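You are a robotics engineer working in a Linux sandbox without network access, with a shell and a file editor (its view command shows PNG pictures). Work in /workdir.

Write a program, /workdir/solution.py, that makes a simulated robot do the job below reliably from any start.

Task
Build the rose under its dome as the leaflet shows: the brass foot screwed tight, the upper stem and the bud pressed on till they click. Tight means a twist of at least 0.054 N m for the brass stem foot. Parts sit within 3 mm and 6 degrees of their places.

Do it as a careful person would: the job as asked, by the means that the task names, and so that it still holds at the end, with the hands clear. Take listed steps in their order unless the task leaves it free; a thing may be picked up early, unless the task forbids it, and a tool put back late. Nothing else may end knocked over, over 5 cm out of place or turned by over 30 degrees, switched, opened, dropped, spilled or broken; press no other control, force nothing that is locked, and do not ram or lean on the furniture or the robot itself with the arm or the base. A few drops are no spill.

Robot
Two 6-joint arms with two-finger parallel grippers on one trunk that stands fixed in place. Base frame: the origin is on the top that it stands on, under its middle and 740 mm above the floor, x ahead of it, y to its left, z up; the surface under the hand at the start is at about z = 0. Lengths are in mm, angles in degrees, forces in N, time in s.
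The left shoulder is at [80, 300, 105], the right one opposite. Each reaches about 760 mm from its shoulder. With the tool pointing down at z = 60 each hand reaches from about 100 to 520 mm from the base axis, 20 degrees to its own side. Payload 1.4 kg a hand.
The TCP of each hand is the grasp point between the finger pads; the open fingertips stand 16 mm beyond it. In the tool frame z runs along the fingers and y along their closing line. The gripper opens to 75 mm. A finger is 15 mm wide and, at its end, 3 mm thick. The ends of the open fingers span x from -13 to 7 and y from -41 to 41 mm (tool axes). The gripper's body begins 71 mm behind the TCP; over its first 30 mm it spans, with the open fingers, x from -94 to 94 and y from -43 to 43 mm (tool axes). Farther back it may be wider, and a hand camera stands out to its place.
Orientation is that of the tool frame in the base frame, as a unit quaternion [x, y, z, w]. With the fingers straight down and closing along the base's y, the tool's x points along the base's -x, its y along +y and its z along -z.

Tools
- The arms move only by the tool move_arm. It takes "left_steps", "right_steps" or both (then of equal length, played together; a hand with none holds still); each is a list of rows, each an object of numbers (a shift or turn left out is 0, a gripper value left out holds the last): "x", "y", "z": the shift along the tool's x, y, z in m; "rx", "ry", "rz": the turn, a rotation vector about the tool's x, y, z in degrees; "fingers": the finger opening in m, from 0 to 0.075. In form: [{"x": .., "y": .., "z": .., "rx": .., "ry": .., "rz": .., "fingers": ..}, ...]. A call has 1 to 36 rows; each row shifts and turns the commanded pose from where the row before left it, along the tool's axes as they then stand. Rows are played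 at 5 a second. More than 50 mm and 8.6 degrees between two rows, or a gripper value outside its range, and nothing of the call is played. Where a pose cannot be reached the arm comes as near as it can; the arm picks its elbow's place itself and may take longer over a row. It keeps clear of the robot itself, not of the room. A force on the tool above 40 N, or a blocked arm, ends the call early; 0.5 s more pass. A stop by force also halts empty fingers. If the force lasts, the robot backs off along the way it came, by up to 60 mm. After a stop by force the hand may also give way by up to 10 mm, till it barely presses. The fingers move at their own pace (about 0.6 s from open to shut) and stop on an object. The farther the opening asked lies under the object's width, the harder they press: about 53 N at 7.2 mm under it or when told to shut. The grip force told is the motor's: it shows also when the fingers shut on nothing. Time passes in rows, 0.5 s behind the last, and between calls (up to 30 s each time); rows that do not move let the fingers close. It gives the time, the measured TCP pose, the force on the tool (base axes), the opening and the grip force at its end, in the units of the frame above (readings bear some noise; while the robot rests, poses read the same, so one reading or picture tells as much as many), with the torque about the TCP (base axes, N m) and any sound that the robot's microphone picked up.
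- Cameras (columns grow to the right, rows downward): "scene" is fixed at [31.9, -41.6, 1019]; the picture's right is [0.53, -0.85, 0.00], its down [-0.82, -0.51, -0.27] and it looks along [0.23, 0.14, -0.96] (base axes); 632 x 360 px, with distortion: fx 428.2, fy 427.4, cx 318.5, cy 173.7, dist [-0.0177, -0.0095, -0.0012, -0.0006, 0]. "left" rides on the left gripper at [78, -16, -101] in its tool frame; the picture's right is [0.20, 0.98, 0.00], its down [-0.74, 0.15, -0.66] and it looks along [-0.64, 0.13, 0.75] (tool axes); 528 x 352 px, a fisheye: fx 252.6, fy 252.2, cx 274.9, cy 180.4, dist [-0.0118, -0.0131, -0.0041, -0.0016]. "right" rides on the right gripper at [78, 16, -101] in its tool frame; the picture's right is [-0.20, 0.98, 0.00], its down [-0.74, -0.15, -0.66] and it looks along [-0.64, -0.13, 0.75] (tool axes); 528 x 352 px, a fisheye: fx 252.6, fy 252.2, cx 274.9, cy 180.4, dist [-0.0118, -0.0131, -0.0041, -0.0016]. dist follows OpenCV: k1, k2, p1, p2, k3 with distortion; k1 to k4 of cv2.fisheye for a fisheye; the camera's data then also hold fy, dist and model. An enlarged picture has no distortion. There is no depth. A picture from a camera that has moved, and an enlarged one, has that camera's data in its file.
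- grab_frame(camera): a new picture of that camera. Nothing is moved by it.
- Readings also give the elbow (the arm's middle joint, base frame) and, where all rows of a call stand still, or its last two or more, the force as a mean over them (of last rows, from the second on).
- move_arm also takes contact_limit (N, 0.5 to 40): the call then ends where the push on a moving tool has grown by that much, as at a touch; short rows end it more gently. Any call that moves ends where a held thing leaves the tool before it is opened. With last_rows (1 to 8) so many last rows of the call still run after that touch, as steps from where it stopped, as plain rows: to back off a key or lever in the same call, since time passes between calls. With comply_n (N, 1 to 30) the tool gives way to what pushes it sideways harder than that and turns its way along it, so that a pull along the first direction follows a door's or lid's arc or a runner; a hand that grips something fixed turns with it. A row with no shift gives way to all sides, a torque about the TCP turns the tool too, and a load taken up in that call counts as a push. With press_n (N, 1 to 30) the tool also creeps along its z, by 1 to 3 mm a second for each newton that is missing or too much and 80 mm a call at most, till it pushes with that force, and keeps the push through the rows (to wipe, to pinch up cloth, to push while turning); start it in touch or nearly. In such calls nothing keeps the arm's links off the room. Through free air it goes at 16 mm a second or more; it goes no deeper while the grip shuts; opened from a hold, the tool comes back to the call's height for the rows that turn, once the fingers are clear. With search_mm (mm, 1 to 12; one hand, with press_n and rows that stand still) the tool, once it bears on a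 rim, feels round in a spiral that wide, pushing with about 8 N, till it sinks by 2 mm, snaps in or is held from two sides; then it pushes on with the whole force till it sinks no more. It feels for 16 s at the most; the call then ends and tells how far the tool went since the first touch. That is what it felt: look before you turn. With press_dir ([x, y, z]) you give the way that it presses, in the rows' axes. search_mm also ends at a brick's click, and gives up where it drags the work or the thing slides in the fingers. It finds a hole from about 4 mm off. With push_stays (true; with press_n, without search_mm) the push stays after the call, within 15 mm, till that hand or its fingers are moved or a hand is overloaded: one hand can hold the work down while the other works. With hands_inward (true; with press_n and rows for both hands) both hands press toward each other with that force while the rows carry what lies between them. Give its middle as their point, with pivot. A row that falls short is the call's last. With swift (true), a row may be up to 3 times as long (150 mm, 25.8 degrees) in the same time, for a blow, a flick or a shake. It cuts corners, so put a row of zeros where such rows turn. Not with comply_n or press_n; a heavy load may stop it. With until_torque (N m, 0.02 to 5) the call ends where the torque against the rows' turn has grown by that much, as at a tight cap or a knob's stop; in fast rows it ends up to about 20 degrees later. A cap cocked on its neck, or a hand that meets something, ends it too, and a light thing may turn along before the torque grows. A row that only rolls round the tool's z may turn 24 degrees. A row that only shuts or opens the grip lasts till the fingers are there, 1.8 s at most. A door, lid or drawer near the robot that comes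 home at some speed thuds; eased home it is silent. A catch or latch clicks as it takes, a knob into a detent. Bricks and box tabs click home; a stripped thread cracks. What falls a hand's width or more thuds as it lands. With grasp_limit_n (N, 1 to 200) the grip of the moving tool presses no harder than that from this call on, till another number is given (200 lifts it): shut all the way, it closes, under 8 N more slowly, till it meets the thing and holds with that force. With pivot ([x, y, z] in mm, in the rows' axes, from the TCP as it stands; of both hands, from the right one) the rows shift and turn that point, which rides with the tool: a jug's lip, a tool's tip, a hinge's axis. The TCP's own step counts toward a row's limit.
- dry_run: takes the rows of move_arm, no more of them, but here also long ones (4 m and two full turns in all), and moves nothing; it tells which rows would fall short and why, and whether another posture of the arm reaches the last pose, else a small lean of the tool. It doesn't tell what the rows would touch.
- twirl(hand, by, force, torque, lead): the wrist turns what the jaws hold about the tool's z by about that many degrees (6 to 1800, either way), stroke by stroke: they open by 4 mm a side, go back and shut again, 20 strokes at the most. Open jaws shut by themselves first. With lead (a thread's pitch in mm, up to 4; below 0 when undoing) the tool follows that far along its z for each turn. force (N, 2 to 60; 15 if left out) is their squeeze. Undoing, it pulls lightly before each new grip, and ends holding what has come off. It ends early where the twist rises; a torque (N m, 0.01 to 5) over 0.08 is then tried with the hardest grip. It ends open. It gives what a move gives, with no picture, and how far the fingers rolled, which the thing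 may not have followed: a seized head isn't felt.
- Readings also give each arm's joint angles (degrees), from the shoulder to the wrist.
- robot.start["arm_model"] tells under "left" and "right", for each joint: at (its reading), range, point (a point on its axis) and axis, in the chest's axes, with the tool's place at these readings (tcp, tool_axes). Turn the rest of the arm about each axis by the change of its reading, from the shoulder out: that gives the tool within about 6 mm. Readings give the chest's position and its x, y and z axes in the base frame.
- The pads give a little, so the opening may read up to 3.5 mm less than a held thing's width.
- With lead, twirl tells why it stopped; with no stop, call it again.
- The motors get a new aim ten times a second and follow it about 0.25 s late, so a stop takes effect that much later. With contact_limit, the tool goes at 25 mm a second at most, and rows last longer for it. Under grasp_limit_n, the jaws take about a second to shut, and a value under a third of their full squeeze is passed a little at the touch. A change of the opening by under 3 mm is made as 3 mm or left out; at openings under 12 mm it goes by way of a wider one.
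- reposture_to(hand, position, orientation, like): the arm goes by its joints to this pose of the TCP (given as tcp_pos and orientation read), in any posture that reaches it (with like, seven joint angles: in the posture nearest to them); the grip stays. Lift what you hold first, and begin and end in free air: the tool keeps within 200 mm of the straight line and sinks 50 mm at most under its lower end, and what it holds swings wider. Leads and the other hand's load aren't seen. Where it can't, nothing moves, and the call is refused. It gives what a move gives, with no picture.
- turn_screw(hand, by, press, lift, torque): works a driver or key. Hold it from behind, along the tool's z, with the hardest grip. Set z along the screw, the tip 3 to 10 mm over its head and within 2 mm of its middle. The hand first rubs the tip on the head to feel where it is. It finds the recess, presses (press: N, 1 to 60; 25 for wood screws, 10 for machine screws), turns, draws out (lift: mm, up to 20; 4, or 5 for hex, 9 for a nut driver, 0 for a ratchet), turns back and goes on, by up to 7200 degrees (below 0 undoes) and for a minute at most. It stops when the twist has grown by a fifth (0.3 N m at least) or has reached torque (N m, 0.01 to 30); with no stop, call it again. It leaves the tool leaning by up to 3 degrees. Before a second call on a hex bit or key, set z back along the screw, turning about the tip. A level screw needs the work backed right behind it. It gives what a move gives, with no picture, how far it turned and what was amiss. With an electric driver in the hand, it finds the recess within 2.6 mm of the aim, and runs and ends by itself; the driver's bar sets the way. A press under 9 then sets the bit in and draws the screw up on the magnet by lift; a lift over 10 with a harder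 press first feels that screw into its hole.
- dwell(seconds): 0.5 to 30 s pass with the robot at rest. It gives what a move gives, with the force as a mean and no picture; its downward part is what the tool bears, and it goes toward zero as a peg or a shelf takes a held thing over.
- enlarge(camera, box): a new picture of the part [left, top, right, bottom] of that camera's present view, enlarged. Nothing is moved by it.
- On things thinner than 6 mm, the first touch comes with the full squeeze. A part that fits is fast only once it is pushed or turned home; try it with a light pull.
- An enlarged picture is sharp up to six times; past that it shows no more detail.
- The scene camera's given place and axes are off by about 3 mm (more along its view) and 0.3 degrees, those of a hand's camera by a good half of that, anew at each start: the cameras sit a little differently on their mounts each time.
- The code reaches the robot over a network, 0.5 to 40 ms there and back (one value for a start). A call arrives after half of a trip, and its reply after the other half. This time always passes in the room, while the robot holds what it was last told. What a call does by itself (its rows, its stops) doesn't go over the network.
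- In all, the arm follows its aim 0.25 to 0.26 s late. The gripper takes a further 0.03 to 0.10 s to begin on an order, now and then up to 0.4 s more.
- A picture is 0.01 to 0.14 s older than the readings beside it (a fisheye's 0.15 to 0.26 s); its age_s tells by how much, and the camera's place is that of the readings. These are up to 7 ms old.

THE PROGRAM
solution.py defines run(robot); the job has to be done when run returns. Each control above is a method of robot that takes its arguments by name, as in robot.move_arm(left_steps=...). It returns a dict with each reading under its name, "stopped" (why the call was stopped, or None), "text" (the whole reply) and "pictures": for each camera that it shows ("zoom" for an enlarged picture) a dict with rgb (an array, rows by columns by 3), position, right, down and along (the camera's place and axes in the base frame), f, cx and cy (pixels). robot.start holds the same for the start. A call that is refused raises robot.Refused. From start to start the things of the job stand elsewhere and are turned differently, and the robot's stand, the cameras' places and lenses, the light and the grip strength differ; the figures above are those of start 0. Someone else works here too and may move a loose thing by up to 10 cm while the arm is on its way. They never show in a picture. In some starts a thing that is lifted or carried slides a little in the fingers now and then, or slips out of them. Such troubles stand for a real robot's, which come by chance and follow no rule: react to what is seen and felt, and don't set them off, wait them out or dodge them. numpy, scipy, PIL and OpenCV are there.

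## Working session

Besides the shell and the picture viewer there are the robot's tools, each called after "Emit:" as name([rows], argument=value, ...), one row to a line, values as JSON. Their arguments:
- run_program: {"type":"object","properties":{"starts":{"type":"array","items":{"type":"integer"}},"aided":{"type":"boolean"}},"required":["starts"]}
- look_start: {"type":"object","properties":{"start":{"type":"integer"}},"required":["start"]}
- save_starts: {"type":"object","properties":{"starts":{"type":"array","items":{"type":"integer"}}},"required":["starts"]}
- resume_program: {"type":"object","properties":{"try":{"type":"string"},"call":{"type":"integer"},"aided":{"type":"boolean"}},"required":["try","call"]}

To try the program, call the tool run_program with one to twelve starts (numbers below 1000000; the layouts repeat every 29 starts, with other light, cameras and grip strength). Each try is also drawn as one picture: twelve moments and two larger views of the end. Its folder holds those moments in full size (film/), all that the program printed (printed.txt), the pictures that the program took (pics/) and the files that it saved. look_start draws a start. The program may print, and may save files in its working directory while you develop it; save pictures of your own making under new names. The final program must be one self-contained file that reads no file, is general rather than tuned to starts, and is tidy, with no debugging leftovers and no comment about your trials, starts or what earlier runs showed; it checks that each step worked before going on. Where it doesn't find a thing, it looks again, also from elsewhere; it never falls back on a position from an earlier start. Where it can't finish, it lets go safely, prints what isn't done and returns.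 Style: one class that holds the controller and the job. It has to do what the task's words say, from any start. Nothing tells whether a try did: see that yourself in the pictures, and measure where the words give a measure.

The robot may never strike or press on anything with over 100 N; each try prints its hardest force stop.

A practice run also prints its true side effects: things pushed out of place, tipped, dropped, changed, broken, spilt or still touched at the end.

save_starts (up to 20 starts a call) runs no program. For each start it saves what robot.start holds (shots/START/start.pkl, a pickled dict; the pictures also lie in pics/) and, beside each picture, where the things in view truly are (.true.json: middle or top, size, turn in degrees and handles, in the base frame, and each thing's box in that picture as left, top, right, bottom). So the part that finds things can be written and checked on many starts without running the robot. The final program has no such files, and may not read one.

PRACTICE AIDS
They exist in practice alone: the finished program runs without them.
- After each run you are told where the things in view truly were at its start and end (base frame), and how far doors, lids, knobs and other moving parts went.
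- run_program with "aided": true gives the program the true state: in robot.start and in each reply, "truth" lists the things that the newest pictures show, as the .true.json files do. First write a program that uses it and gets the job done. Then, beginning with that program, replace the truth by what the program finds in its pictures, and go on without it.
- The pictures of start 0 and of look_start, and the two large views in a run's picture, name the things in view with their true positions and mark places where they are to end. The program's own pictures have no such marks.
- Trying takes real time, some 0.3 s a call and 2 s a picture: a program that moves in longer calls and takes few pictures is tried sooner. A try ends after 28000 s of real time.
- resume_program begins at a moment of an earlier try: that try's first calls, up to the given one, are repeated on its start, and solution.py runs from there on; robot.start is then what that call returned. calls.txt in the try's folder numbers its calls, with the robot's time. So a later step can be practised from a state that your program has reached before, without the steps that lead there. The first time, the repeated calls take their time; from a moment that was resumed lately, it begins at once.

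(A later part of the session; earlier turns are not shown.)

```bash
cd /workdir && cat src/d_motion.py
```

```text
class RoseBuilder:
    """Controller and job. A step that goes wrong raises RuntimeError and is tried again."""

    def __init__(self, robot):
        self.robot = robot
        self.readings = {key: value for key, value in robot.start.items() if key != 'pictures'}
        self.read = {hand: self.joint_readings(hand) for hand in HANDS}
        self.aim = {hand: None for hand in HANDS}
        self.commanded = {hand: None for hand in HANDS}
        self.drag = {hand: np.c_[FRICTION, 0.15 * np.eye(6)[1], -0.07 * np.eye(6)[1], np.zeros(6)] for hand in HANDS}
        self.doubt = {hand: np.tile(np.diag([0.25, 0.04, 0.04, 0.1]) ** 2, (6, 1, 1)) for hand in HANDS}
        self.biased = {hand: np.zeros(6) for hand in HANDS}
        self.first = dict(self.read)
        self.errors = {hand: USUAL_ERRORS for hand in HANDS}
        self.base = {hand: self.base_pose(hand, USUAL_ERRORS) for hand in HANDS}
        self.mount = {hand: self.picture_mount(hand, robot.start['pictures'][hand]) for hand in HANDS}
        self.lens = {hand: self.picture_view(robot.start['pictures'][hand], np.eye(4)) for hand in HANDS}
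        self.resting = {hand: True for hand in HANDS}
        self.held = {hand: None for hand in HANDS}
        self.things = {}
        self.built = []
        self.parked = set()
        self.sightings = []
        self.glances = []
        self.false_places = []
        self.misfit = 0
        self.clicks = 0
        self.tight = False
        self.board = self.leaflet = None
        self.ceiling = ABOVE_DOME
        self.random = np.random.default_rng(0)

    # ---- Readings ----

    def call(self, tool, **arguments):
        try:
            reply = getattr(self.robot, tool)(**arguments)
        except self.robot.Refused as refusal:
            raise RuntimeError('%s was refused: %s' % (tool, refusal))
        self.clicks += len(re.findall('heard.*(snap|click)', reply['text']))
        self.readings.update({key: value for key, value in reply.items() if key != 'pictures'})
        if 'left_tcp_pos' in reply:
            self.read = {hand: self.joint_readings(hand) for hand in HANDS}
        return reply

    def joint_readings(self, hand):
        """Joint angles that agree best with the rounded angles and the rounded tool pose."""
        q = np.delete(np.array(self.readings[hand + '_joint angles'], float), 2)
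        T, J = forward(hand, q), jacobian(hand, q)
        R = Rotation.from_quat(self.readings[hand + '_orientation']).as_matrix()
        miss = np.r_[self.readings[hand + '_tcp_pos'] - T[:3, 3], rotvec(R @ T[:3, :3].T)]
        weight = np.array([0.4, 0.4, 0.4, 0.6, 0.6, 0.6])
        return q + np.linalg.lstsq(np.r_[J * weight[:, None], np.eye(6)], np.r_[miss * weight, np.zeros(6)], None)[0]

    def opening(self, hand):
        return self.readings[hand + '_grip_width']

    def links(self, hand):
        """Joint angles behind the gears' backlash."""
        lag = 0 if self.aim[hand] is None else self.aim[hand] - self.read[hand]
        return self.read[hand] - BACKLASH * np.clip(2 * lag / FRICTION, -1, 1)

    @staticmethod
    def deviation(hand, q, errors):
        """How far the true joint angles lie from the read ones: offsets, and bending under the arm's weight."""
        bend = weight_torques(hand, q) * errors[12:15]
        return errors[:6] + bend @ np.eye(6)[1:4]

    def base_pose(self, hand, errors):
        """Where the arm truly stands, counted from where the fingertips were read at the start."""
        q, lean = self.first[hand], pose(rotation([*errors[18:], 0]))
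        tips = (lean @ forward(hand, q + self.deviation(hand, q, errors)))[:3, 3]
        return shifted(lean, forward(hand, q)[:3, 3] + errors[15:18] - tips)

    def joints(self, hand):
        q = self.links(hand)
        return q + self.deviation(hand, q, self.errors[hand])

    def as_read(self, hand, q):
        errors = self.errors[hand]
        return q - self.deviation(hand, q - errors[:6], errors)

    def tool(self, hand, q=None):
        """The true pose of the tool, now or at true joint angles."""
        return self.base[hand] @ forward(hand, self.joints(hand) if q is None else q)

    def solve(self, hand, poses):
        return solve_joints(hand, inverse(self.base[hand]) @ poses)

    # ---- Obstacles ----

    def floor_height(self, points):
        if self.board is None:
            return np.full(np.shape(points)[:-1], BOARD_TOP)
        return np.where(box_distance(np.asarray(points) * [1, 1, 0], self.board, BOARD_HALF) <= 0, BOARD_TOP, 0.)

    def thing_distances(self, points, names):
        gaps = [cylinder_distance(points, self.things[name], *cylinder)
                for name in names if name in self.things for cylinder in PARTS[name].hull]
        return np.min(gaps + [np.full(points.shape[:-1], 999.)], 0)

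    def distances(self, points, ignore=()):
        """How far the points are from the room, the things, and the layer where things may lie unseen."""
        x, y, z = np.moveaxis(points, -1, 0)
        gaps = [z, np.hypot(x, y) - np.where(z < 110, 52, 35), y + 570, 660 - y, np.where(z < 70, 595, 640) - x,
                self.thing_distances(points, set(self.things) - set(ignore))]
        gaps += [np.maximum(np.hypot(*np.moveaxis(points - arm_base(hand), -1, 0)[:2]) - 75, z - 12) for hand in HANDS]
        if self.board is not None:
            gaps += [box_distance(points, self.board, BOARD_HALF), box_distance(points, self.leaflet, LEAFLET_HALF)]
        if self.ceiling:
            gaps.append(box_distance(points, pose(None, [450, 0, 0]), [300, 600, self.ceiling]))
        return np.min(gaps, 0)

    def spheres(self, hand, q, opening, load):
        """Spheres round the arm and round its load, and how many of them belong to the hand."""
        centres, radii, in_hand = arm_spheres(hand, q, opening)
        centres = apply(self.base[hand], centres)
        if load:
            skin = apply(load.pose, hull_points(load.name))
            centres = np.concatenate([apply(self.tool(hand, q), skin), centres], -2)
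            radii, in_hand = np.r_[np.zeros(len(skin)), radii], in_hand + len(skin)
        return centres, radii, in_hand

    def clearance(self, hand, q, opening=None, ignore=(), load=True, both=True, guided=False):
        """The least gap round the arm for each row of joint angles. Fingertips guided by sight need less."""
        opening = self.opening(hand) if opening is None else opening
        centres, radii, in_hand = self.spheres(hand, q, opening, self.held[hand] if load is True else load)
        away = norm(centres[:, :-3] - self.tool(hand, q)[:, None, :3, 3])
        gaps = self.distances(centres[:, :-3], ignore) - radii[:-3] - np.clip(away / 25 - 4, 0, 8)
        if guided:
            gaps *= np.interp(away, [25, 60, 140], [10, 3, 1.5])
        own = np.minimum(cylinder_distance(centres[:, :in_hand], pose(None, arm_base(hand)), 60, -105, 45),
                         norm(centres[:, :in_hand, None] - centres[:, None, -5:-1]).min(-1) - 50) - radii[:in_hand]
        least = np.minimum(gaps.min(1), own.min(1))
        if both:
            other = OTHER[hand]
            theirs, their_radii, _ = self.spheres(other, self.joints(other), self.opening(other), self.held[other])
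            a, b = [(r > 0) | (np.arange(len(r)) % 5 == 0) for r in (radii, their_radii)]
            least = np.minimum(least, sphere_gap(centres[:, a], radii[a], theirs[b], their_radii[b]) - 25)
        return least

    def joint_margin(self, hand, q):
        """Degrees left to the nearest joint limit or singular posture, for true joint angles."""
        read = q - self.errors[hand][:6]
        heading = turn(2, SIDE[hand] * read[..., 0])[..., 0]
        outreach = ((chain(hand, read)[1][3] - arm_base(hand)) * heading).sum(-1)
        margin = np.minimum(np.minimum(read - LOWER, UPPER - read).min(-1), (outreach - 65) / 4)
        return np.nan_to_num(margin, nan=-99)

    def room(self, hand, poses, margin=3.5, **options):
        """Joint angles and clearance for tool poses; the clearance is -99 out of reach."""
        q = self.solve(hand, poses)
        gap = np.full(len(q), -99.)
        within = np.flatnonzero(self.joint_margin(hand, q) > margin)
        for start in range(0, len(within), 400):
            some = within[start:start + 400]
            gap[some] = self.clearance(hand, q[some], **options)
        return q, gap

    def waypoints(self, hand, ends, scatter, count=60):
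        """Joint angles round and above the two straight ways between two postures: of the joints and of the tool."""
        fractions, raised = self.random.uniform(-0.3, 1.3, count).clip(0, 1), self.random.uniform(size=(count, 1))
        by_joints = ends[0] + fractions[:, None] * (ends[1] - ends[0])
        by_joints += raised * (HOME - by_joints) * [0, 1, 1, 1, 0.5, 0] + self.random.normal(0, scatter, (count, 6))
        poses = between(*self.tool(hand, ends), fractions)
        poses[:, :3, 3] += 130 * raised ** 2 * UP + self.random.normal(0, 2 * scatter, (count, 3))
        by_tool = self.solve(hand, poses)
        return np.r_[by_joints, by_tool[np.isfinite(by_tool).all(1)]]

    def route(self, hand, goal):
        """Corners of a short, free way in joint space, or None. The wider it seeks, the less room it asks for."""
        ends = np.array([self.joints(hand), goal])
        end_gaps, slack = self.clearance(hand, ends), min(3, self.joint_margin(hand, ends).min() - 2)

        def free(q, margin):
            needed = (end_gaps - 1 + 0.15 * norm((q[:, None] - ends) * LEVERS)).min(1)
            return (self.clearance(hand, q) > np.minimum(needed, margin)) & (self.joint_margin(hand, q) > slack)

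        def passable(a, b, margin):
            q = subdivide(np.array([a, b]), 1.5)
            return all(free(some, margin).all() for some in (q[4::9], q[::3], q) if len(some))

        def shortened(way, margin):
            if len(way) < 3:
                return way
            far = next((k for k in range(len(way) - 1, 1, -1) if passable(way[0], way[k], margin)), 1)
            return [way[0], *shortened(way[far:], margin)]

        if passable(*ends, 16):
            return ends
        trees = [[[ends[0]]], [[ends[1]]]]
        for scatter, margin in ((1, 16), (6, 16), (12, 11), (20, 7), (30, 7)):
            nodes = self.waypoints(hand, ends, scatter)
            nodes = nodes[free(nodes, margin)]
            for node in nodes[np.argsort(norm((nodes[:, None] - ends) * LEVERS).sum(1))]:
                links = []
                for tree in trees:
                    near = sorted(tree, key=lambda way: norm((way[-1] - node) * LEVERS))[:2]
                    way = next((way for way in near if passable(way[-1], node, margin)), None)
                    if way:
                        tree.append([*way, node])
                        links.append(way)
                if len(links) == 2:
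                    way = shortened([*links[0], node, *links[1][::-1]], margin)
                    return np.array(shortened(way[::-1], margin)[::-1])
        return None

    # ---- Motion ----

    def anchor(self, hand):
        """Rows are relative; this makes the commanded pose a known one: the one that is read."""
        q = np.clip(self.read[hand], LOWER + 0.5, UPPER - 0.5)
        T = forward(hand, q)
        position, orientation = T[:3, 3].round(1), Rotation.from_matrix(T[:3, :3]).as_quat().round(3)
        with suppress(RuntimeError):
            self.call('reposture_to', hand=hand, position=position.tolist(), orientation=orientation.tolist(),
                      like=np.insert(q, 2, 0).tolist())
        self.commanded[hand] = pose(Rotation.from_quat(orientation).as_matrix(), position)
        self.aim[hand], self.biased[hand], self.resting[hand] = q, np.zeros(6), False

    def row_to(self, hand, T):
        """The next row. The robot rounds its rows, so each makes up for the rounding of those before."""
        step = inverse(self.commanded[hand]) @ T
        shift, turning = step[:3, 3].round(1), rotvec(step[:3, :3]).round(2)
        self.commanded[hand] = self.commanded[hand] @ pose(rotation(turning), shift)
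        return dict(zip(('x', 'y', 'z', 'rx', 'ry', 'rz'), np.r_[shift / 1000, turning].tolist()))

    def play(self, hand, aims, opening=None, **options):
        """Sends commanded joint angles, a row for each."""
        rows = []
        for last, aim in zip([self.aim[hand], *aims], aims):
            count = 1 + int(max(norm((aim - last) * LEVERS) / 45, abs(aim - last)[3:].max() / 8))
            while True:
                T = forward(hand, np.linspace(last, aim, count + 1))
                D = inverse(T[:-1]) @ T[1:]
                if norm(D[:, :3, 3]).max() < 48 and norm(rotvec(D[:, :3, :3])).max() < 8.4:
                    break
                count += 1
            rows += [self.row_to(hand, goal) for goal in T[1:]]
        if opening is not None:
            rows[0]['fingers'] = float(np.clip(opening, 0, 75)) / 1000
        self.aim[hand], self.resting[hand] = np.array(aims[-1]), False
        for start in range(0, len(rows), 36):
            reply = self.call('move_arm', **{hand + '_steps': rows[start:start + 36]}, **options)
            if reply['stopped'] or 'out of reach' in reply['text']:
                self.note('STOP', hand, reply['stopped'], self.read[hand], 'aim', self.aim[hand])  # dev
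                self.anchor(hand)
                self.check_load(hand)
                raise RuntimeError('the %s arm was stopped: %s' % (hand, reply['stopped'] or 'out of reach'))
        self.check_load(hand)

    def check_load(self, hand):
        load = self.held[hand]
        if load and self.opening(hand) < load.grip.width - 4.5:
            self.held[hand] = None
            self.things.pop(load.name, None)
            raise RuntimeError('the %s has slipped out of the fingers' % PARTS[load.name].title)

    def bias(self, hand, q, push=0.):
        """The lead that carries the load's weight and makes it push down."""
        if not self.held[hand]:
            return yielding(hand, q, -push * UP, np.array([0., 0., 16.]))
        load = self.held[hand]
        shape = PARTS[load.name]
        return (yielding(hand, q, shape.weight * UP, apply(load.pose, [0, 0, shape.middle]))
                + yielding(hand, q, -push * UP, load.pose[:3, 3]))

    def lead(self, hand, path, push=0.):
        """Commands for a path of true joint angles, each ahead by what friction holds back.

        The lead is built up gently before and eased afterwards, so that no joint is shaken loose or creeps on.
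        Also gives the last direction of each joint, and the last bias."""
        last = self.links(hand)
        lag, directions, aims = self.aim[hand] - last - self.biased[hand], np.zeros(6), []
        for true in path:
            q, bias = self.as_read(hand, true), self.bias(hand, true, push)
            moving = abs(q - last) > 0.04
            directions = np.where(moving, np.sign(q - last), directions)
            terms = lag_terms(hand, q, directions) * self.drag[hand]
            needed = np.where(moving, terms.sum(1), lag)
            if not aims:
                aims += [self.aim[hand] + k * (needed - lag + bias - self.biased[hand]) for k in (0.4, 0.8)]
            lag, last = needed, np.where(moving, q, last)
            aims.append(last + lag + bias)
        aims += [aims[-1] - k * terms[:, :2].sum(1) for k in (0, 0, 0, 0.2, 0.4)]
        return list(np.clip(aims, LOWER + 0.5, UPPER - 0.5)), directions, bias

    def follow(self, hand, path, opening=None, learn=True, push=0., **options):
        """Moves through true joint angles, a row for each; in free air it learns how far the joints stay behind."""
        aims, directions, self.biased[hand] = self.lead(hand, path, push)
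        self.play(hand, aims, opening, **options)
        self.resting[hand] = True
        if learn:
            terms = lag_terms(hand, self.links(hand), directions) * abs(directions)[:, None]
            lag = aims[-3] - self.links(hand) - self.biased[hand]
            surprise = np.clip(lag - (terms * self.drag[hand]).sum(1), -0.6, 0.6)
            P = self.doubt[hand] + np.diag([0.02, 0.002, 0.002, 0.01]) ** 2
            spread = np.einsum('jab,jb->ja', P, terms)
            gain = spread / ((spread * terms).sum(1) + (0.2 if len(path) < 6 else 0.35) ** 2)[:, None]
            self.drag[hand] = self.drag[hand] + gain * surprise[:, None]
            self.doubt[hand] = P - gain[:, :, None] * spread[:, None]

    def travel(self, hand, goals):
        """Goes round all obstacles to the first of these joint angles to which there is a free way.

        Near dome and plinth it goes in short legs, and the other hand checks on them before each."""
        corners = next((way for way in (self.route(hand, q) for q in goals) if way is not None), None)
        if corners is None:
            raise RuntimeError('no free way for the %s arm' % hand)
        for a, b in zip(corners, corners[1:]):
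            legs = np.linspace(a, b, 2 + int(self.passes_near(hand, a, b) * norm((b - a) * LEVERS) / 120))
            for start, end in zip(legs, legs[1:]):
                if self.passes_near(hand, start, end):
                    self.watch(OTHER[hand])
                way = end - start
                count = 3 + int(max(norm(way * LEVERS) / (16 if self.held[hand] else 24), abs(way).max() / 4.4))
                self.follow(hand, start + way * eased(count)[:, None])

    def passes_near(self, hand, a, b):
        """Whether dome or plinth, if someone has shifted them, could stand in the way between two postures."""
        centres, radii, _ = self.spheres(hand, subdivide(np.array([a, b]), 4), self.opening(hand), self.held[hand])
        names = ['plinth', 'dome', *self.built]
        top = max([apply(self.things[n], [0, 0, 2 * PARTS[n].middle])[2] for n in names if n in self.things] + [0])
        low = centres[..., 2] - radii < top + 8
        return bool((low & (self.thing_distances(centres, names) - radii < 105)).any())

    def go_to(self, hand, T):
        self.travel(hand, [self.solve(hand, T)])

    def line(self, hand, goal, stride):
        """True joint angles that take the tool straight to a pose."""
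        T = self.tool(hand)
        length = max(norm(goal[:3, 3] - T[:3, 3]), 2 * norm(rotvec(goal[:3, :3] @ T[:3, :3].T)))
        count = 1 + int(length / stride)
        path = self.solve(hand, between(T, goal, np.arange(1, count + 1) / count))
        if self.joint_margin(hand, path).min() < -1:
            raise RuntimeError('out of reach for the %s arm' % hand)
        return path

    def slide(self, hand, goal, stride=8, **options):
        self.follow(hand, self.line(hand, goal, stride), **options)

    def trim(self, hand, goal, point, weights):
        """The weighted miss of a point of the tool, and the joint angles that mend it best.

        A joint either rests or slips a fair step, and each that slips brings its own scatter."""
        subsets = (np.arange(1, 64)[:, None] >> np.arange(6)) & 1
        q, T = self.joints(hand), self.tool(hand)
        miss = np.r_[apply(goal, point) - apply(T, point), rotvec(goal[:3, :3] @ T[:3, :3].T)] * weights
        J = jacobian(hand, q)
        J[:3] += np.radians(np.cross(J[3:].T, T[:3, :3] @ point)).T
        J *= np.array(weights)[:, None]
        steps = np.linalg.pinv(J * subsets[:, None]) @ miss * subsets
        steps = np.sign(steps) * np.maximum(abs(steps), 0.12) * subsets
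        cost = norm(steps @ J.T - miss) ** 2 + 0.06 * subsets @ (SCATTER * norm(J.T)) ** 2
        cost += 99 * (self.joint_margin(hand, q + steps) < 1)
        return norm(miss), q + steps[cost.argmin()]

    def settle(self, hand, goal, point=(0, 0, 16), weights=(2, 2, 0.7, 0.7, 0.7, 0.15), tries=8, learn=True):
        """Trims the pose till the weighted miss is under one."""
        for _ in range(tries):
            miss, q = self.trim(hand, goal, point, weights)
            if miss < 1:
                return True
            self.follow(hand, np.linspace(self.joints(hand), q, 3)[1:], learn=learn)
        return False

    def relax(self, hand):
        """Takes the strain out of the joints, so that the hand stays put when it lets go."""
        self.biased[hand] = self.bias(hand, self.joints(hand))
        lag = np.clip(self.aim[hand] - self.links(hand) - self.biased[hand], -0.4 * FRICTION, 0.4 * FRICTION)
        self.play(hand, list(np.linspace(self.aim[hand], self.links(hand) + self.biased[hand] + lag, 5)[1:]))

    def grip(self, hand, opening, force=200):
        """Moves the fingers only; gives their opening."""
        self.play(hand, [self.aim[hand]] * 3, opening, grasp_limit_n=force)
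        return self.opening(hand)
```

```bash
cd /workdir && cat src/e_look.py src/f_find.py
```

```text
    # ---- Pictures ----

    def picture_mount(self, hand, picture):
        """The camera's pose in the tool, as the picture gives it."""
        R = Rotation.from_matrix(np.c_[picture['right'], picture['down'], picture['along']]).as_matrix()
        return inverse(forward(hand, self.read[hand])) @ pose(R, picture['position'])

    @staticmethod
    def picture_view(picture, camera):
        """A picture with its camera's data, and a mask of what is free to be used."""
        image = cv2.GaussianBlur(np.sqrt(np.asarray(picture['rgb'], np.float32)), (0, 0), 0.8)
        view = SimpleNamespace(image=image, free=np.zeros(image.shape[:2], np.float32), edges=None, paints=None,
                               pose=camera, f=picture['f'], centre=np.array([picture['cx'], picture['cy']]), dist=None)
        view.free[3:-3, 3:-3] = 1
        if picture.get('model') == 'fisheye':
            view.dist, (v, u) = np.array(picture['dist']), np.indices(view.free.shape)
            view.free[(v > 265) | (np.hypot(u - view.centre[0], v - view.centre[1]) > view.f)] = 0
        return view

    def camera(self, hand, links, errors):
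        """The true pose of a hand's camera."""
        tool = self.base_pose(hand, errors) @ forward(hand, links + self.deviation(hand, links, errors))
        return tool @ self.mount[hand] @ pose(rotation(errors[9:12]), errors[6:9])

    def come_to_rest(self, hand):
        for _ in range(4):
            before = self.read[hand]
            if self.resting[hand]:
                return
            self.call('dwell', seconds=0.5)
            self.resting[hand] = abs(self.read[hand] - before).max() < 0.15

    def aimed_lens(self, hand):
        self.lens[hand].pose = self.camera(hand, self.links(hand), self.errors[hand])
        return self.lens[hand]

    def in_sight(self, hand, point):
        lens = self.aimed_lens(hand)
        return visible(lens, project(lens, point[None]))[0]

    def take(self, hand, point=None, radius=None, masked=True):
        """A picture by the hand's camera: the whole of it, or enlarged round a point."""
        self.come_to_rest(hand)
        lens, links = self.aimed_lens(hand), self.links(hand)
        distance = np.inf if point is None else norm(point - lens.pose[:3, 3])
        if point is None:
            picture = self.call('grab_frame', camera=hand)['pictures'][hand]
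        else:
            half = max(36, lens.f * np.arctan(radius / distance))
            low, high = np.maximum(lens.centre - lens.f, 0), np.minimum(lens.centre + lens.f, lens.free.shape[::-1])
            middle = np.clip(project(lens, point), low + 30, high - 30)
            box = np.r_[np.maximum(middle - half, low), np.minimum(middle + half, high)]
            picture = self.call('enlarge', camera=hand, box=[int(v) for v in box])['pictures']['zoom']
        view = self.picture_view(picture, lens.pose)
        view.hand, view.links = hand, links
        if masked:
            mask_fingers(view, self.tool(hand), self.opening(hand))
            self.mask_arm(view, OTHER[hand], distance)
        return view

    def mask_arm(self, view, hand, within):
        """Masks what of an arm is within that distance of the camera."""
        mask_fingers(view, self.tool(hand), self.opening(hand), within)
        centres, radii, _ = self.spheres(hand, self.joints(hand), self.opening(hand), None)
        for centre, radius in zip(centres, radii):
            if radius and norm(centre - view.pose[:3, 3]) < within:
                cover(view, centre + ring(radius, 0, 12) @ swing(UP, centre - view.pose[:3, 3]).T)

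    def glance(self, hand):
        """Takes a wide picture and keeps it for the search."""
        self.glances.append(self.take(hand))
        return self.glances[-1]

    def close_up(self, hand, name, T, reach):
        shape = PARTS[name]
        view = self.take(hand, apply(T, [0, 0, shape.middle]), np.hypot(shape.radius, shape.middle) + reach)
        read_colours(view, {other: U for other, U in self.things.items() if other != name})
        return view

    def viewpoints(self, hand, point, distance, elevation, count=2000):
        """Joint angles of free poses from which the camera sees the point beyond the fingertips."""
        u = self.random.uniform(size=(7, count))
        R = (turn(2, heading_of(point - arm_base(hand)) + 50 * u[0] - 25) @ turn(1, 10 - 75 * u[1])
             @ turn(0, 60 * u[2] - 30) @ DOWNWARD @ turn(2, 200 * u[3] - 100))
        ray = unit(np.c_[0.5 * u[4] - 0.25, -0.22 - 0.25 * u[5], np.ones(count)]) @ self.mount[hand][:3, :3].T
        seen = self.mount[hand][:3, 3] + ray * (distance[0] + (distance[1] - distance[0]) * u[6])[:, None]
        poses = pose(R, point - (R @ seen[..., None])[..., 0])
        steep = 90 - angle_between((R @ ray[..., None])[..., 0], -UP)
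        q, gap = self.room(hand, poses[(steep > elevation[0]) & (steep < elevation[1])], margin=5)
        return q[gap > 15]

    def look_at(self, hand, point, distance, elevation=(25, 80), unlike=()):
        """Moves to a near viewpoint with a clear view, or to one whose joint angles differ most from those given."""
        for stretch in (1, 1.3, 1.7, 2.2):
            q = self.viewpoints(hand, point, np.array(distance) * stretch, elevation)
            if len(q) > 5:
                cost = norm((q - self.joints(hand)) * LEVERS)
                if len(unlike):
                    cost = 0.02 * cost - norm((q[:, None] - np.array(unlike)) * [2, 1.5, 1.5, 1, 1, 0.6]).min(1)
                eyes = (self.tool(hand, q) @ self.mount[hand])[:, None, :3, 3]
                sight = point + (eyes - point) * np.linspace(0.25, 1, 10)[:, None]
                others = [name for name, T in self.things.items() if norm(T[:2, 3] - point[:2]) > 10]
                cost += 40 * np.maximum(20 - self.thing_distances(sight, others).min(1), 0)
                return self.travel(hand, q[np.argsort(cost)[:4]])
        raise RuntimeError('no viewpoint for the %s hand' % hand)

    def lookout(self, hand, q=HOME):
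        """Goes to one of the high postures from which the camera overlooks the table."""
        if abs(self.read[hand] - q).max() > 3:
            self.travel(hand, [q + self.deviation(hand, q, self.errors[hand])])

    # ---- Calibration ----

    def measure_mount(self, hand):
        """Finds the camera's place on the hand from the outline of the open fingers."""
        self.grip(hand, 75)
        for q in (HOME, *LOOKOUTS):
            self.lookout(hand, q)
            view = self.take(hand, apply(self.tool(hand), [0, 0, 4]), 52, masked=False)
            fit = locate(view, FINGERS, [self.tool(hand)], covariance(2.5, 2.5, 0.15, 0.15), 6)
            self.show(view, [(FINGERS, fit.pose)], 'fingers %.2f' % fit.quality)  # dev
            if fit.quality > 0.6:
                self.mount[hand] = inverse(fit.pose) @ view.pose
                break
        self.grip(hand, 30)

    def sight_plinth(self, hand, guess, reach):
        """Fits the plinth in an enlarged picture; tells whether it is there. The survey calibrates with each fit."""
        view = self.take(hand, apply(guess, [0, 0, 20]), 72 + reach)
        self.mask_built(view, guess)
        eye, ray, guesses = view.pose[:3, 3], guess[:3, 3] - view.pose[:3, 3], []
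        for slip in (0, -2.5, 2.5, -5, 5, -7.5, 7.5) if reach > 15 and self.ceiling else (0,):
            R = rotation(slip * unit(np.cross(ray, UP)))
            guesses.append(pose(R.T, eye + ray * ray[2] / min((R @ ray)[2], ray[2] / 2)))
        fit = locate(view, PARTS['plinth'], guesses, covariance(15, 15, 4 if len(guesses) > 1 else 1), reach, keep=4)
        self.show(view, [(PARTS['plinth'], fit.pose)], 'plinth %.2f' % fit.quality)  # dev
        if fit.quality < 0.43 or fit.shown < 0.5:
            return False
        self.set_plinth(fit.pose)
        if self.ceiling:
            spot, misfit = self.sightings[-1].spot if self.sightings else 0, self.misfit
            self.sightings.append(SimpleNamespace(hand=hand, links=view.links, spot=spot,
                                                  seen=inverse(view.pose) @ fit.pose))
            self.calibrate()
            if self.misfit > misfit + 15 and len(self.sightings) > 1:
                self.sightings[-1].spot += 1
                self.calibrate()
        return True

    def calibrate(self):
        """Finds joint offsets, camera mounts and bending such that all sightings show a level plinth on its spots."""
        spots, groups = self.sightings[-1].spot + 1, []
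        for hand in HANDS:
            own = [(s.links, s.seen, s.spot) for s in self.sightings if s.hand == hand]
            if own:
                groups.append((hand, *map(np.array, zip(*own))))

        def misses(x):
            errors = dict(zip(HANDS, USUAL_ERRORS + x[:40].reshape(2, 20) * ERROR_SPREAD))
            places = np.c_[x[40:].reshape(-1, 2), np.full(spots, BOARD_TOP + 20)]
            out = [x[:40]]
            for hand, links, seen, spot in groups:
                T = self.camera(hand, links, errors[hand]) @ seen
                noise = 0.2 + norm(seen[:, :3, 3])[:, None] / 700
                out.append(((T[:, :3, 3] + 20 * T[:, :3, 2] - places[spot]) / noise).ravel())
                out.append((np.degrees(T[:, :2, 2]) / 0.2).ravel())
            return np.concatenate(out)

        start = least_squares(misses, np.r_[np.zeros(40), np.tile(self.things['plinth'][:2, 3], spots)], max_nfev=4)
        found = least_squares(misses, start.x, loss='soft_l1', f_scale=2, ftol=1e-4)
        self.note('calibration', len(self.sightings), 'spots', spots, 'cost', found.cost, 'max', abs(found.fun[40:]).max(), found.x[3:6] * 2.5, found.x[23:26] * 2.5, found.x[-2:], level=2)  # dev
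        self.errors, self.misfit = dict(zip(HANDS, USUAL_ERRORS + found.x[:40].reshape(2, 20) * ERROR_SPREAD)), found.cost
        self.base = {hand: self.base_pose(hand, self.errors[hand]) for hand in HANDS}
        self.set_plinth(pose(None, [*found.x[-2:], BOARD_TOP]))
        for view in self.glances:
            view.pose = self.camera(view.hand, view.links, self.errors[view.hand])

    def study_plinth(self, hand, distance):
        """Looks at the plinth from two postures that differ most from those before."""
        self.lookout(OTHER[hand])
        sighted = 0
        for _ in range(5):
            known = [s.links for s in self.sightings if s.hand == hand]
            self.look_at(hand, apply(self.things['plinth'], [0, 0, 20]), distance, unlike=known)
            reach = 25 if len(known) < 4 else 10
            sighted += self.sight_plinth(hand, self.things['plinth'], reach) or self.seek_plinth(hand)
            if sighted > 1 and len(known) > 2:
                return

    # ---- Measuring ----

    def set_plinth(self, T):
        for name in ['plinth', *self.built]:
            self.things[name] = T @ pose(None, [0, 0, PARTS[name].seat])

    def mask_built(self, view, T):
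        for name in self.built:
            if name != 'dome':
                mask_part(view, name, T @ pose(None, [0, 0, PARTS[name].seat]))

    def lose(self, name):
        """Gives up the belief in a thing's place."""
        self.things.pop(name, None)
        raise RuntimeError('the %s is not where it was' % PARTS[name].title)

    def standing(self, name, T):
        """The pose upright on the floor, if a part seems to stand there; else None."""
        middle = apply(T, [0, 0, PARTS[name].middle])
        floor = self.floor_height(middle + ring(3.5, 0, 8)).max()
        if any(self.held.values()) or self.thing_distances(middle * [1, 1, 0] + 15 * UP, {'plinth'} - {name}) < 0:
            return None
        if tilt_of(T) < {'leaf': 3, 'moss': 6}.get(name, 11) and abs(T[2, 3] - floor) < 13:
            return pose(swing(T[:3, 2], UP) @ T[:3, :3], [*middle[:2], floor])
        return None

    def measure(self, hand, name, reach, spread):
        """Fits a part once more from where the hand is."""
        T = self.things[name]
        view, prior = self.close_up(hand, name, T, reach + 5), self.standing(name, T)
        if prior is not None:
            spread = covariance(reach, 1.2, 0.6, 4)
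        fit = fit_part(view, name, T, T if prior is None else prior, spread, reach)
        self.report('measure', name, view, fit, T)  # dev
        if fit is None:
            self.lose(name)
        self.things[name] = fit.pose

    def measure_load(self, hand, eye, slack=1.):
        """Fits the part in a hand, in a picture by this or the other hand; gives the picture."""
        load = self.held[hand]
        self.come_to_rest(hand)
        for slack in (slack, 3):
            tool = self.tool(hand)
            view = self.close_up(eye, load.name, tool @ load.pose, 10 + 4 * slack)
            sizes = [2.5, 1, 2.5, 1.5, 5, 1.5] if eye == hand else [6, 6, 6, 2, 2, 2]
            A = np.kron(np.eye(2), tool[:3, :3]) * sizes * slack
            prior = tool @ (load.taken if eye == hand else load.pose)
            fit = fit_part(view, load.name, tool @ load.pose, prior, A @ A.T, 2 + 2.4 * sizes[0] * slack)
            self.report('load', load.name, view, fit, tool @ load.pose)  # dev
            if fit:
                load.pose = inverse(tool) @ fit.pose
                if norm(load.pose[:3, 3] - load.taken[:3, 3]) > 4:
                    load.taken = load.pose
                return view
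        load.worn += 1
        self.grip(hand, 0, load.grip.force)
        raise RuntimeError('the %s is not seen in the hand' % PARTS[load.name].title)

    def measure_plinth(self, hand, close=(), reach=6):
        """Fits the plinth with what is built on it, past the part in the hand."""
        shape, T, load = assembly(self.built), self.things['plinth'], self.held[hand]
        views = [self.take(hand, apply(T, [0, 0, 25]), 72 + reach), *close]
        for view in views if load else ():
            mask_part(view, load.name, self.tool(hand) @ load.pose)
            view.edges = None
        level, spread = pose(None, T[:3, 3]), covariance(reach, 3, 0.4)
        fit = locate(views[0], shape, [level], spread, reach)
        self.note('base', fit.quality, fit.shown, fit.pose[:3, 3] - T[:3, 3])  # dev
        if fit.quality < 0.3:
            self.show(views[0], [(shape, fit.pose)], 'nobase %.2f' % fit.quality)  # dev
            self.lose('plinth')
        fit = refine(views, shape, fit.pose, shifted(level, fit.pose[:3, 3] - T[:3, 3]), spread, (4, 2.5, 1.5, 1))
        for view in views: self.show(view, [(shape, fit.pose)], 'base %.2f' % fit.quality)  # dev
        self.set_plinth(fit.pose)

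    # ---- Finding things ----

    def survey(self):
        """Calibrates both arms, and finds the furniture and all things."""
        if self.board is None:
            for hand in HANDS:
                self.lookout(OTHER[hand])
                self.measure_mount(hand)
                for q in (*LOOKOUTS, HOME):
                    self.lookout(hand, q)
                    self.seek_plinth(hand)
            self.find('plinth')
            for hand in HANDS:
                self.study_plinth(hand, (280, 380))
            self.find_furniture()
        self.find('dome')
        self.ceiling = ABOVE_PARTS
        for hand in HANDS:
            self.study_plinth(hand, (160, 230))
        self.seek_parts(self.glances)
        self.ceiling = 0

    def find_furniture(self):
        """Finds the board and the leaflet's lower edge by their outlines."""
        corners = BOARD_HALF * [(1, 1, 0), (1, -1, 0), (-1, -1, 0), (-1, 1, 0), (1, 1, 0)]
        board, strength = best_placing(fused(self.glances, BOARD_TOP, edge_maps), corners, np.arange(-15, 15.1, 0.75))
        beyond = apply(inverse(board), map_points(0))[..., 0] > BOARD_HALF[0] + 10
        edge, strength2 = best_placing(fused(self.glances, 1, edge_maps), np.array([(0, -210., 0), (0, 210, 0)]),
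                                       np.arange(-9, 9.1, 0.75), beyond)
        self.note('furniture', board[:3, 3], strength, edge[:3, 3], strength2)  # dev
        if min(strength, strength2) < 0.2:
            raise RuntimeError('board and leaflet were not found')
        self.board, self.leaflet = board, leaflet_pose(edge)

    def seek_plinth(self, hand):
        """Sights the plinth where a wide picture shows a large circle."""
        maps = edge_maps(*top_view(self.glance(hand), 16))
        votes = np.max([outline_votes(maps, ring(r)) for r in range(52, 77, 4)], 0)
        known = self.things.get('plinth')
        return any(self.sight_plinth(hand, pose(None, [*place, BOARD_TOP]), 35)
                   for place, strength in map_peaks(votes, 2, 60)
                   if strength > 0.28 and (known is None or norm(place - known[:2, 3]) < 150))

    def seek_dome(self, hand):
        """Fits the dome where a wide picture shows brass at the height of its knob."""
        brass = fused([self.glance(hand)], 180, colours)[BRASS - 1]
        for place, strength in map_peaks(cv2.GaussianBlur(brass, (0, 0), 8 / CELL), 3, 40):
            if strength > 0.08:
                T = pose(None, [*place, self.floor_height([*place, 0])])
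                view = self.close_up(hand, 'dome', T, 20)
                fit = locate(view, PARTS['dome'], [T], covariance(12, 1.5, 0.7), 20, T)
                self.report('dome %.2f' % strength, 'dome', view, fit, T)  # dev
                if fit.quality > 0.42 and fit.shown > 0.5:
                    self.things['dome'] = fit.pose
                    return True
        return False

    def unexplained(self, views):
        """The place where the pictures show most of the parts' colours apart from the known things, or None."""
        face = [(-LEAFLET_HALF[0], y, z) for y in (-230, 230) for z in (38 - LEAFLET_HALF[2], LEAFLET_HALF[2])]
        brass = {'dome': [np.r_[ring(20, 150), ring(20, 186)], np.r_[ring(55, -2), ring(55, 7)]],
                 'plinth': [np.r_[ring(14, 20), ring(14, 50)]]}
        for view in views:
            cover(view, apply(self.leaflet, face))
            for name, T in self.things.items():
                for patch in brass.get(name, ()):
                    cover(view, apply(T, patch))
                if name not in brass:
                    mask_part(view, name, T)
        score = cv2.GaussianBlur(fused(views, 16, colours).sum(0), (0, 0), 14 / CELL)
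        for place, strength in map_peaks(score, 12, 35):
            if strength > 0.08 and all(norm(place - false) > 25 for false in self.false_places):
                self.note('blob', place, strength)  # dev
                return place
        return None

    def inspect(self, place):
        """Looks at what lies at a place, from above and from the side; notes it if it is a loose part."""
        point, views = np.r_[place, self.floor_height([*place, 0]) + 12], []
        for hand in sorted(HANDS, key=lambda hand: norm(point - arm_base(hand))):
            self.lookout(OTHER[hand])
            for elevation in ((55, 85), (20, 45)):
                if len(views) < 2 and len(self.viewpoints(hand, point, (160, 300), elevation)) > 20:
                    self.look_at(hand, point, (160, 220), elevation)
                    views.append(self.take(hand, point, 62))
                    read_colours(views[-1], {n: T for n, T in self.things.items() if n in self.built})
            if len(views) > 1:
                break
        fit = views and identify(views, [name for name in LOOSE if name not in self.built], point - 12 * UP)
        for view in views: self.report('inspect', fit.name, view, fit, pose(None, point))  # dev
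        if not fit or fit.likeness < 0.5:
            return self.false_places.append(place)
        upright = self.standing(fit.name, fit.pose)
        self.things[fit.name] = fit.pose if upright is None else upright

    def seek_parts(self, views):
        """Inspects each place that the pictures leave unexplained."""
        for _ in range(12):
            place = self.unexplained(views)
            if place is None:
                return
            self.inspect(place)
            for view in views:
                cover(view, np.r_[ring(22, 5), ring(22, 25)] + [*place, 0])

    def seek(self, hand, name):
        """Looks for a thing from where the hand is; tells whether it is known then."""
        if name in LOOSE:
            self.seek_parts([self.take(hand)])
            return name in self.things
        return self.seek_dome(hand) if name == 'dome' else self.seek_plinth(hand)

    def find(self, name):
        """Looks for a thing that isn't known: from where the hands are, from the lookouts, and all over from near."""
        if name in self.things or any(self.seek(hand, name) for hand in HANDS):
            return
        ceiling = self.ceiling
        self.ceiling = max(ceiling, ABOVE_PARTS if name in LOOSE else ABOVE_DOME if name == 'dome' else 170)
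        try:
            for q, hand in product((HOME, *LOOKOUTS), HANDS):
                self.lookout(OTHER[hand])
                self.lookout(hand, q)
                if self.seek(hand, name):
                    return
            self.false_places = []
            for y, x in product((0, 150, 300, 450, -150, -300, -450), (180, 320, 460)):
                hand = HANDS[y < 0]
                self.lookout(OTHER[hand])
                with suppress(RuntimeError):
                    self.look_at(hand, np.array([x, y, 20.]), (240, 320), (40, 85))
                if self.seek(hand, name):
                    return
        finally:
            self.ceiling = ceiling
        raise RuntimeError('the %s was not found' % PARTS[name].title)

    def refresh(self):
        """Brings both hands home and looks whether a part has turned up at a new place."""
        for hand in HANDS:
            self.lookout(hand)
        self.seek_parts([self.take(hand) for hand in HANDS])

    def watch(self, eye):
        """A resting hand checks that dome and plinth stand where they were seen."""
        middles = {name: apply(self.things[name], [0, 0, PARTS[name].middle]) for name in ('plinth', 'dome')
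                   if name in self.things and name not in self.built}
        middles = {name: middle for name, middle in middles.items() if self.in_sight(eye, middle)}
        if self.ceiling > ABOVE_PARTS or self.held[eye] or not middles:
            return
        points = np.array(list(middles.values()))
        view = self.take(eye, points.mean(0), norm(points[0] - points[-1]) / 2 + 100)
        load = self.held[OTHER[eye]]
        if load and load.name != 'dome':
            mask_part(view, load.name, self.tool(OTHER[eye]) @ load.pose)
        for name in middles:
            T = self.things[name]
            if name == 'plinth':
                self.mask_built(view, T)
            fit = locate(view, PARTS[name], [T], covariance(4, 2, 0.5), 6, T, 1)
            self.note('watch', eye, name, fit.quality, fit.shown, fit.pose[:3, 3] - T[:3, 3], level=2)  # dev
            if fit.quality < 0.35 and fit.shown > 0.6:
                self.show(view, [(PARTS[name], fit.pose)], 'watch %.2f' % fit.quality)  # dev
                if self.seek(eye, name) and norm(self.things[name][:3, 3] - T[:3, 3]) > 12:
                    raise RuntimeError('the %s has been moved' % PARTS[name].title)
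```

```bash
cd /workdir && cat src/g_plan.py src/i_job.py
```

```text
    # ---- Planning ----

    def rate(self, hand, poses, back=STANDOFF, lift=LIFT, **options):
        """How roomy each tool pose is, drawn back and lifted as well; below zero it can't be taken."""
        score = np.full(len(poses), 30.)
        for way in (poses, shifted(poses, lift * UP), backed(poses, back)):
            live = np.flatnonzero(score > 0)
            q, gap = self.room(hand, way[live], guided=True, both=False, load=None, **options)
            spare = np.minimum(gap - 4, 2.5 * (self.joint_margin(hand, q) - 3.5))
            spare = np.minimum(spare, 30 - 0.1 * np.nan_to_num(abs(q[:, 4:] - [90, 0]).sum(1)))
            score[live] = np.minimum(score[live], spare)
        return score

    def rate_seat(self, hand, name, grasp, ignore=()):
        """The best score with which a part in this grasp goes on its seat, and the tool's pose there."""
        shape, poses = PARTS[name], self.seat(name) @ pose(turn(2, SPINS)) @ grasp
        scores = self.rate(hand, poses, lift=shape.entry + 16, opening=shape.grip.release, ignore=[name, *ignore])
        return scores.max(), poses[scores.argmax()]

    def plan_pick(self, name, T, ignore=()):
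        """The best way to take a part at pose T.

        It is direct if an upright part can then go on its seat, or another one can be handed over."""
        shape, plans, upright = PARTS[name], [], tilt_of(T) < 45
        if upright:
            ways = [(shape.grip, shape.tilts, True), (shape.grip, (-24, -12, 0, 24, 36, 48), False)]
        else:
            ways = [(shape.below, np.arange(-75, -256, -10), True), (shape.grip, np.arange(50, 311, 10), False)]
        for hand, (grip, tilts, direct) in product(HANDS, ways):
            spins = SPINS[::6] if name == 'leaf' else SPINS if upright else np.arange(0, 360, 4)
            grasps = grasp_pose(grip, *grid(tilts, spins))
            poses, scores = T @ grasps, np.full(len(grasps), -99.)
            down = poses[:, 2, 2] < -0.25
            scores[down] = self.rate(hand, poses[down], opening=grip.opening, ignore=[name, *ignore])
            scores = scores.reshape(len(tilts), -1)
            for rank, tilt in enumerate(tilts):
                if name == 'leaf' and tilt:
                    scores[rank, ::2] = -99
                k = rank * len(spins) + scores[rank].argmax()
                score = scores.flat[k]
                if upright and direct and score > 0:
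                    score = min(score, self.rate_seat(hand, name, grasps[k], ignore)[0])
                cost = 1.8 * rank if upright and direct else 0.08 * angle_between(poses[k, :3, 2], -UP)
                cost += 0.3 * max(0, 28 - abs(tilt + 180))
                worth = min(score, AMPLE) + 0.1 * score - cost + 30 * (score > 0) * (1 + direct)
                plans.append(SimpleNamespace(name=name, hand=hand, grip=grip, grasp=grasps[k], score=score, worth=worth,
                                             direct=direct and score > 0))
                plans[-1].tilt = tilt  # dev
        return max(plans, key=lambda plan: plan.worth)

    def free_spots(self, name):
        """Places on the board for a part, and how much room it has at each."""
        x, y = grid(np.arange(-110, 111, 22), np.arange(-286, 287, 22))
        radius, local = max(PARTS[name].radius, 25), np.c_[x, y]
        inside = (abs(local) < BOARD_HALF[:2] - radius - 12).all(1)
        inside &= norm(local[:, None] - BOARD_PEGS).min(1) > radius + 12
        spots = apply(self.board, np.c_[local, np.full(len(x), BOARD_TOP)][inside])
        gaps = self.thing_distances(spots + 10 * UP, set(self.things) - {name}) - radius
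        return spots[gaps > 10], gaps[gaps > 10]

    def plan_parking(self, hand):
        """A pose on the board for the load, best a near one from which the work can go on."""
        load, best = self.held[hand], (-np.inf, None)
        spots, gaps = self.free_spots(load.name)
        poses = pose(turn(2, SPINS[::3]), spots[:, None]) @ load.rest
        scores = self.rate(hand, poses.reshape(-1, 4, 4) @ inverse(load.pose), opening=load.grip.release)
        scores = scores.reshape(len(spots), -1)
        scores = np.where(scores > 0, np.minimum(scores, AMPLE) + self.random.uniform(0, 2, scores.shape), -999)
        worth = scores.max(1) - 0.02 * norm(spots - self.tool(hand)[:3, 3])
        worth += 0.3 * np.minimum(gaps, 150) if load.name == 'dome' else 0.15 * np.minimum(gaps, 50)
        order = np.argsort(-worth - self.random.uniform(0, 5, len(spots)))
        for k in order[worth[order] > -500][:20]:
            T = poses[k, scores[k].argmax()]
            onward = self.plan_pick(load.name, T)
            best = max(best, (worth[k] + onward.worth, T), key=lambda item: item[0])
            if onward.direct and onward.score > 10:
                break
        if best[1] is None:
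            raise RuntimeError('no place to put the %s down' % PARTS[load.name].title)
        self.note('parking', load.name, best[1][:3, 3], best[0])  # dev
        return best[1]

    def plan_meeting(self, giver, count=12000):
        """A low pose for the load at which the other hand can take it from its top, and that hand's grasp."""
        taker, load = OTHER[giver], self.held[giver]
        grip = PARTS[load.name].above
        tilts, spins = grid((0, 12, 24), SPINS[::6] if load.name == 'leaf' else SPINS[::2])
        grasps = grasp_pose(grip, tilts, spins)
        mine, theirs = hand_spheres(giver, load.grip.release), hand_spheres(taker, grip.opening)
        apart = sphere_gap(apply(inverse(load.pose), mine[0]), mine[1], apply(grasps, theirs[0]), theirs[1])
        attitudes = Rotation.from_quat(self.random.normal(size=(count, 4))).as_matrix()
        attitudes *= np.where(attitudes[:, 2:, 2:] > 0.2, [1, -1, -1], 1)
        places = self.random.uniform(size=(count, 3)) ** [1, 1, 1.7]
        giving = pose(attitudes, [170, -220, 55] + places * [270, 440, 260])
        room = self.rate(giver, giving, 50, 10, opening=load.grip.release) - 6
        m, k = [a.astype(int) for a in grid(np.flatnonzero(room > 0), np.flatnonzero(apart > min(8, apart.max() - 1)))]
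        taking = giving[m] @ load.pose @ grasps[k]
        q = self.solve(taker, taking)
        worth = 0.5 * np.minimum(apart[k], 20) - 0.06 * giving[m, 2, 3] - 0.25 * tilts[k]
        score = np.minimum(room[m], 2.5 * self.joint_margin(taker, q) - 15)
        few = np.argsort(-np.where(score > 0, worth + np.minimum(score, AMPLE), -999))[:1000]
        arms = self.spheres(giver, self.solve(giver, giving[m[few]]), 30, None), self.spheres(taker, q[few], 30, None)
        gap = sphere_gap(*[a for centres, radii, _ in arms for a in (centres[:, radii > 20], radii[radii > 20])])
        score = np.fmin(np.minimum(score[few], self.rate(taker, taking[few], 70, 10, opening=grip.opening) - 6), gap - 10)
        best = few[np.where(score > 0, np.minimum(score, AMPLE) + worth[few], -999).argmax()]
        self.note('meeting', load.name, giving[m[best], :3, 3], 'tilt', tilts[k[best]], 'apart', apart[k[best]], 'n', (score > 0).sum(), score[few == best])  # dev
        if score.max() > 0:
            return giving[m[best]], grasps[k[best]]
        if count > 30000:
            raise RuntimeError('the hands have no place to meet')
        return self.plan_meeting(giver, 3 * count)

    def plan_screwing(self):
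        """Hand, tilt and the widest range of spins with which the foot can be held on its seat."""
        options, grip = [], PARTS['foot'].grip
        for hand, tilt in product(HANDS, (0, 6, -6, 12, -12)):
            poses = self.seat('foot', 2) @ grasp_pose(grip, tilt, SPINS)
            free = self.rate(hand, poses, 10, 10, opening=grip.opening, ignore=['foot']) > 4
            roll, run = self.solve(hand, poses)[:, 5], 0
            for k in range(2 * len(SPINS)):
                joined = abs(roll[k % len(SPINS)] - roll[(k - 1) % len(SPINS)]) < 40
                run = free[k % len(SPINS)] * (run * joined + 1)
                if run > 3:
                    span = 10. * min(run - 1, 17)
                    options.append((span - 6 * abs(tilt), hand, tilt, 10. * k - span, 10. * k))
        if not options:
            raise RuntimeError('no room to turn the foot')
        return max(options)[1:]

    # ---- The job ----

    def retract(self, hand):
        """From the start pose back and up, away from whatever stands ahead."""
        self.anchor(hand)
        x, y, z = self.tool(hand)[:3, 3]
        back = pose(DOWNWARD, [max(x - 55, min(x, 230)), y, min(z + 25, 155)])
        up = pose(turn(1, -25) @ DOWNWARD, [np.clip(x - 95, 245, 270), y, 235])
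        for goal, stride in ((back, 15), (up, 25)):
            count = 2 + int(norm(goal[:3, 3] - self.tool(hand)[:3, 3]) / stride)
            self.follow(hand, np.linspace(self.joints(hand), self.solve(hand, goal), count)[1:], 30)

    def withdraw(self):
        """After trouble: empty fingers draw back out of tight places, and a load is lifted clear."""
        if all(self.held.values()):
            self.let_go(next(hand for hand in HANDS if self.held[hand].grip is PARTS[self.held[hand].name].below))
        for hand in sorted(HANDS, key=lambda hand: bool(self.held[hand])):
            load = self.held[hand]
            if load:
                self.things.pop(load.name, None)
            elif self.readings[hand + '_gripper_force'] > 2:
                self.grip(hand, self.opening(hand) + 8, 8)
            for _ in range(3):
                if self.clearance(hand, self.joints(hand)[None])[0] < 10:
                    goal = shifted(self.tool(hand), 15 * UP) if load else backed(self.tool(hand), 15)
                    with suppress(RuntimeError):
                        self.slide(hand, goal, 4, learn=False)

    def fetch(self, name):
        """Takes a part up, or first a loose thing that is in its way."""
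        self.find(name)
        T = self.things[name]
        plan = self.plan_pick(name, T)
        if plan.score <= 0 or (name in self.parked and not plan.direct):
            for other in set(ORDER) & set(self.things) - {name, *self.built}:
                if self.plan_pick(name, T, [other]).worth > plan.worth + 20:
                    aside = self.plan_pick(other, self.things[other])
                    if aside.score > 0:
                        return self.lift(aside)
        if plan.score < -16:
            raise RuntimeError('the %s cannot be reached' % PARTS[name].title)
        self.lift(plan)

    def advance(self, name):
        """Takes the next step toward having a part on its seat, from whatever state the work is in."""
        hand = next((hand for hand in HANDS if self.held[hand]), None)
        load = hand and self.held[hand]
        self.find('plinth')
        if not load or load.name != 'dome':
            self.find('dome')
        if not load:
            return self.screw() if name in self.built else self.fetch(name)
        if load.name == name and load.worn < 3:
            if load.grip is PARTS[name].below:
                return self.hand_over(hand)
            score, spun = self.rate_seat(hand, name, inverse(load.pose))
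            if load.grip is PARTS[name].grip and tilt_of(load.rest) < 45 and score > 0:
                return self.mount_load(hand, spun)
        load.worn += 1
        self.park(hand)

    def is_done(self, name):
        return name in self.built and (self.tight or name != 'foot')

    def persist(self, step, done=None, troubles=10):
        """Repeats a step till its aim is met, or else till it has run through."""
        for _ in range(40):
            try:
                if done and done():
                    return
                step()
                if not done:
                    return
            except Exception as trouble:
                self.note('TROUBLE', trouble if type(trouble) is RuntimeError else traceback.format_exc(), level=0)  # dev
                troubles -= 1
                if not troubles:
                    raise
                with suppress(RuntimeError):
                    self.withdraw()
        raise RuntimeError('the work makes no headway')

    def finish(self):
        """Puts down what is still held and takes the hands away."""
        for hand in HANDS:
            with suppress(RuntimeError):
                self.persist(lambda: self.held[hand] and self.park(hand), troubles=3)
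        for hand in sorted(HANDS, key=lambda hand: -self.tool(hand)[2, 3]):
            with suppress(RuntimeError):
                self.persist(lambda: self.lookout(hand), troubles=3)

    def run(self):
        try:
            for hand in HANDS:
                self.persist(lambda: self.retract(hand))
            self.persist(self.survey)
            for name in ORDER:
                self.checkpoint(name)  # dev
                self.persist(self.refresh)
                self.persist(lambda: self.advance(name), lambda: self.is_done(name))
        except Exception as trouble:
            missing = ', '.join(PARTS[name].title for name in ORDER if not self.is_done(name))
            print('Stopped, because %s. Not done: %s.' % (trouble, missing))
        self.finish()
        self.note('END', self.built, level=0)  # dev


def run(robot):
    RoseBuilder(robot).run()
```

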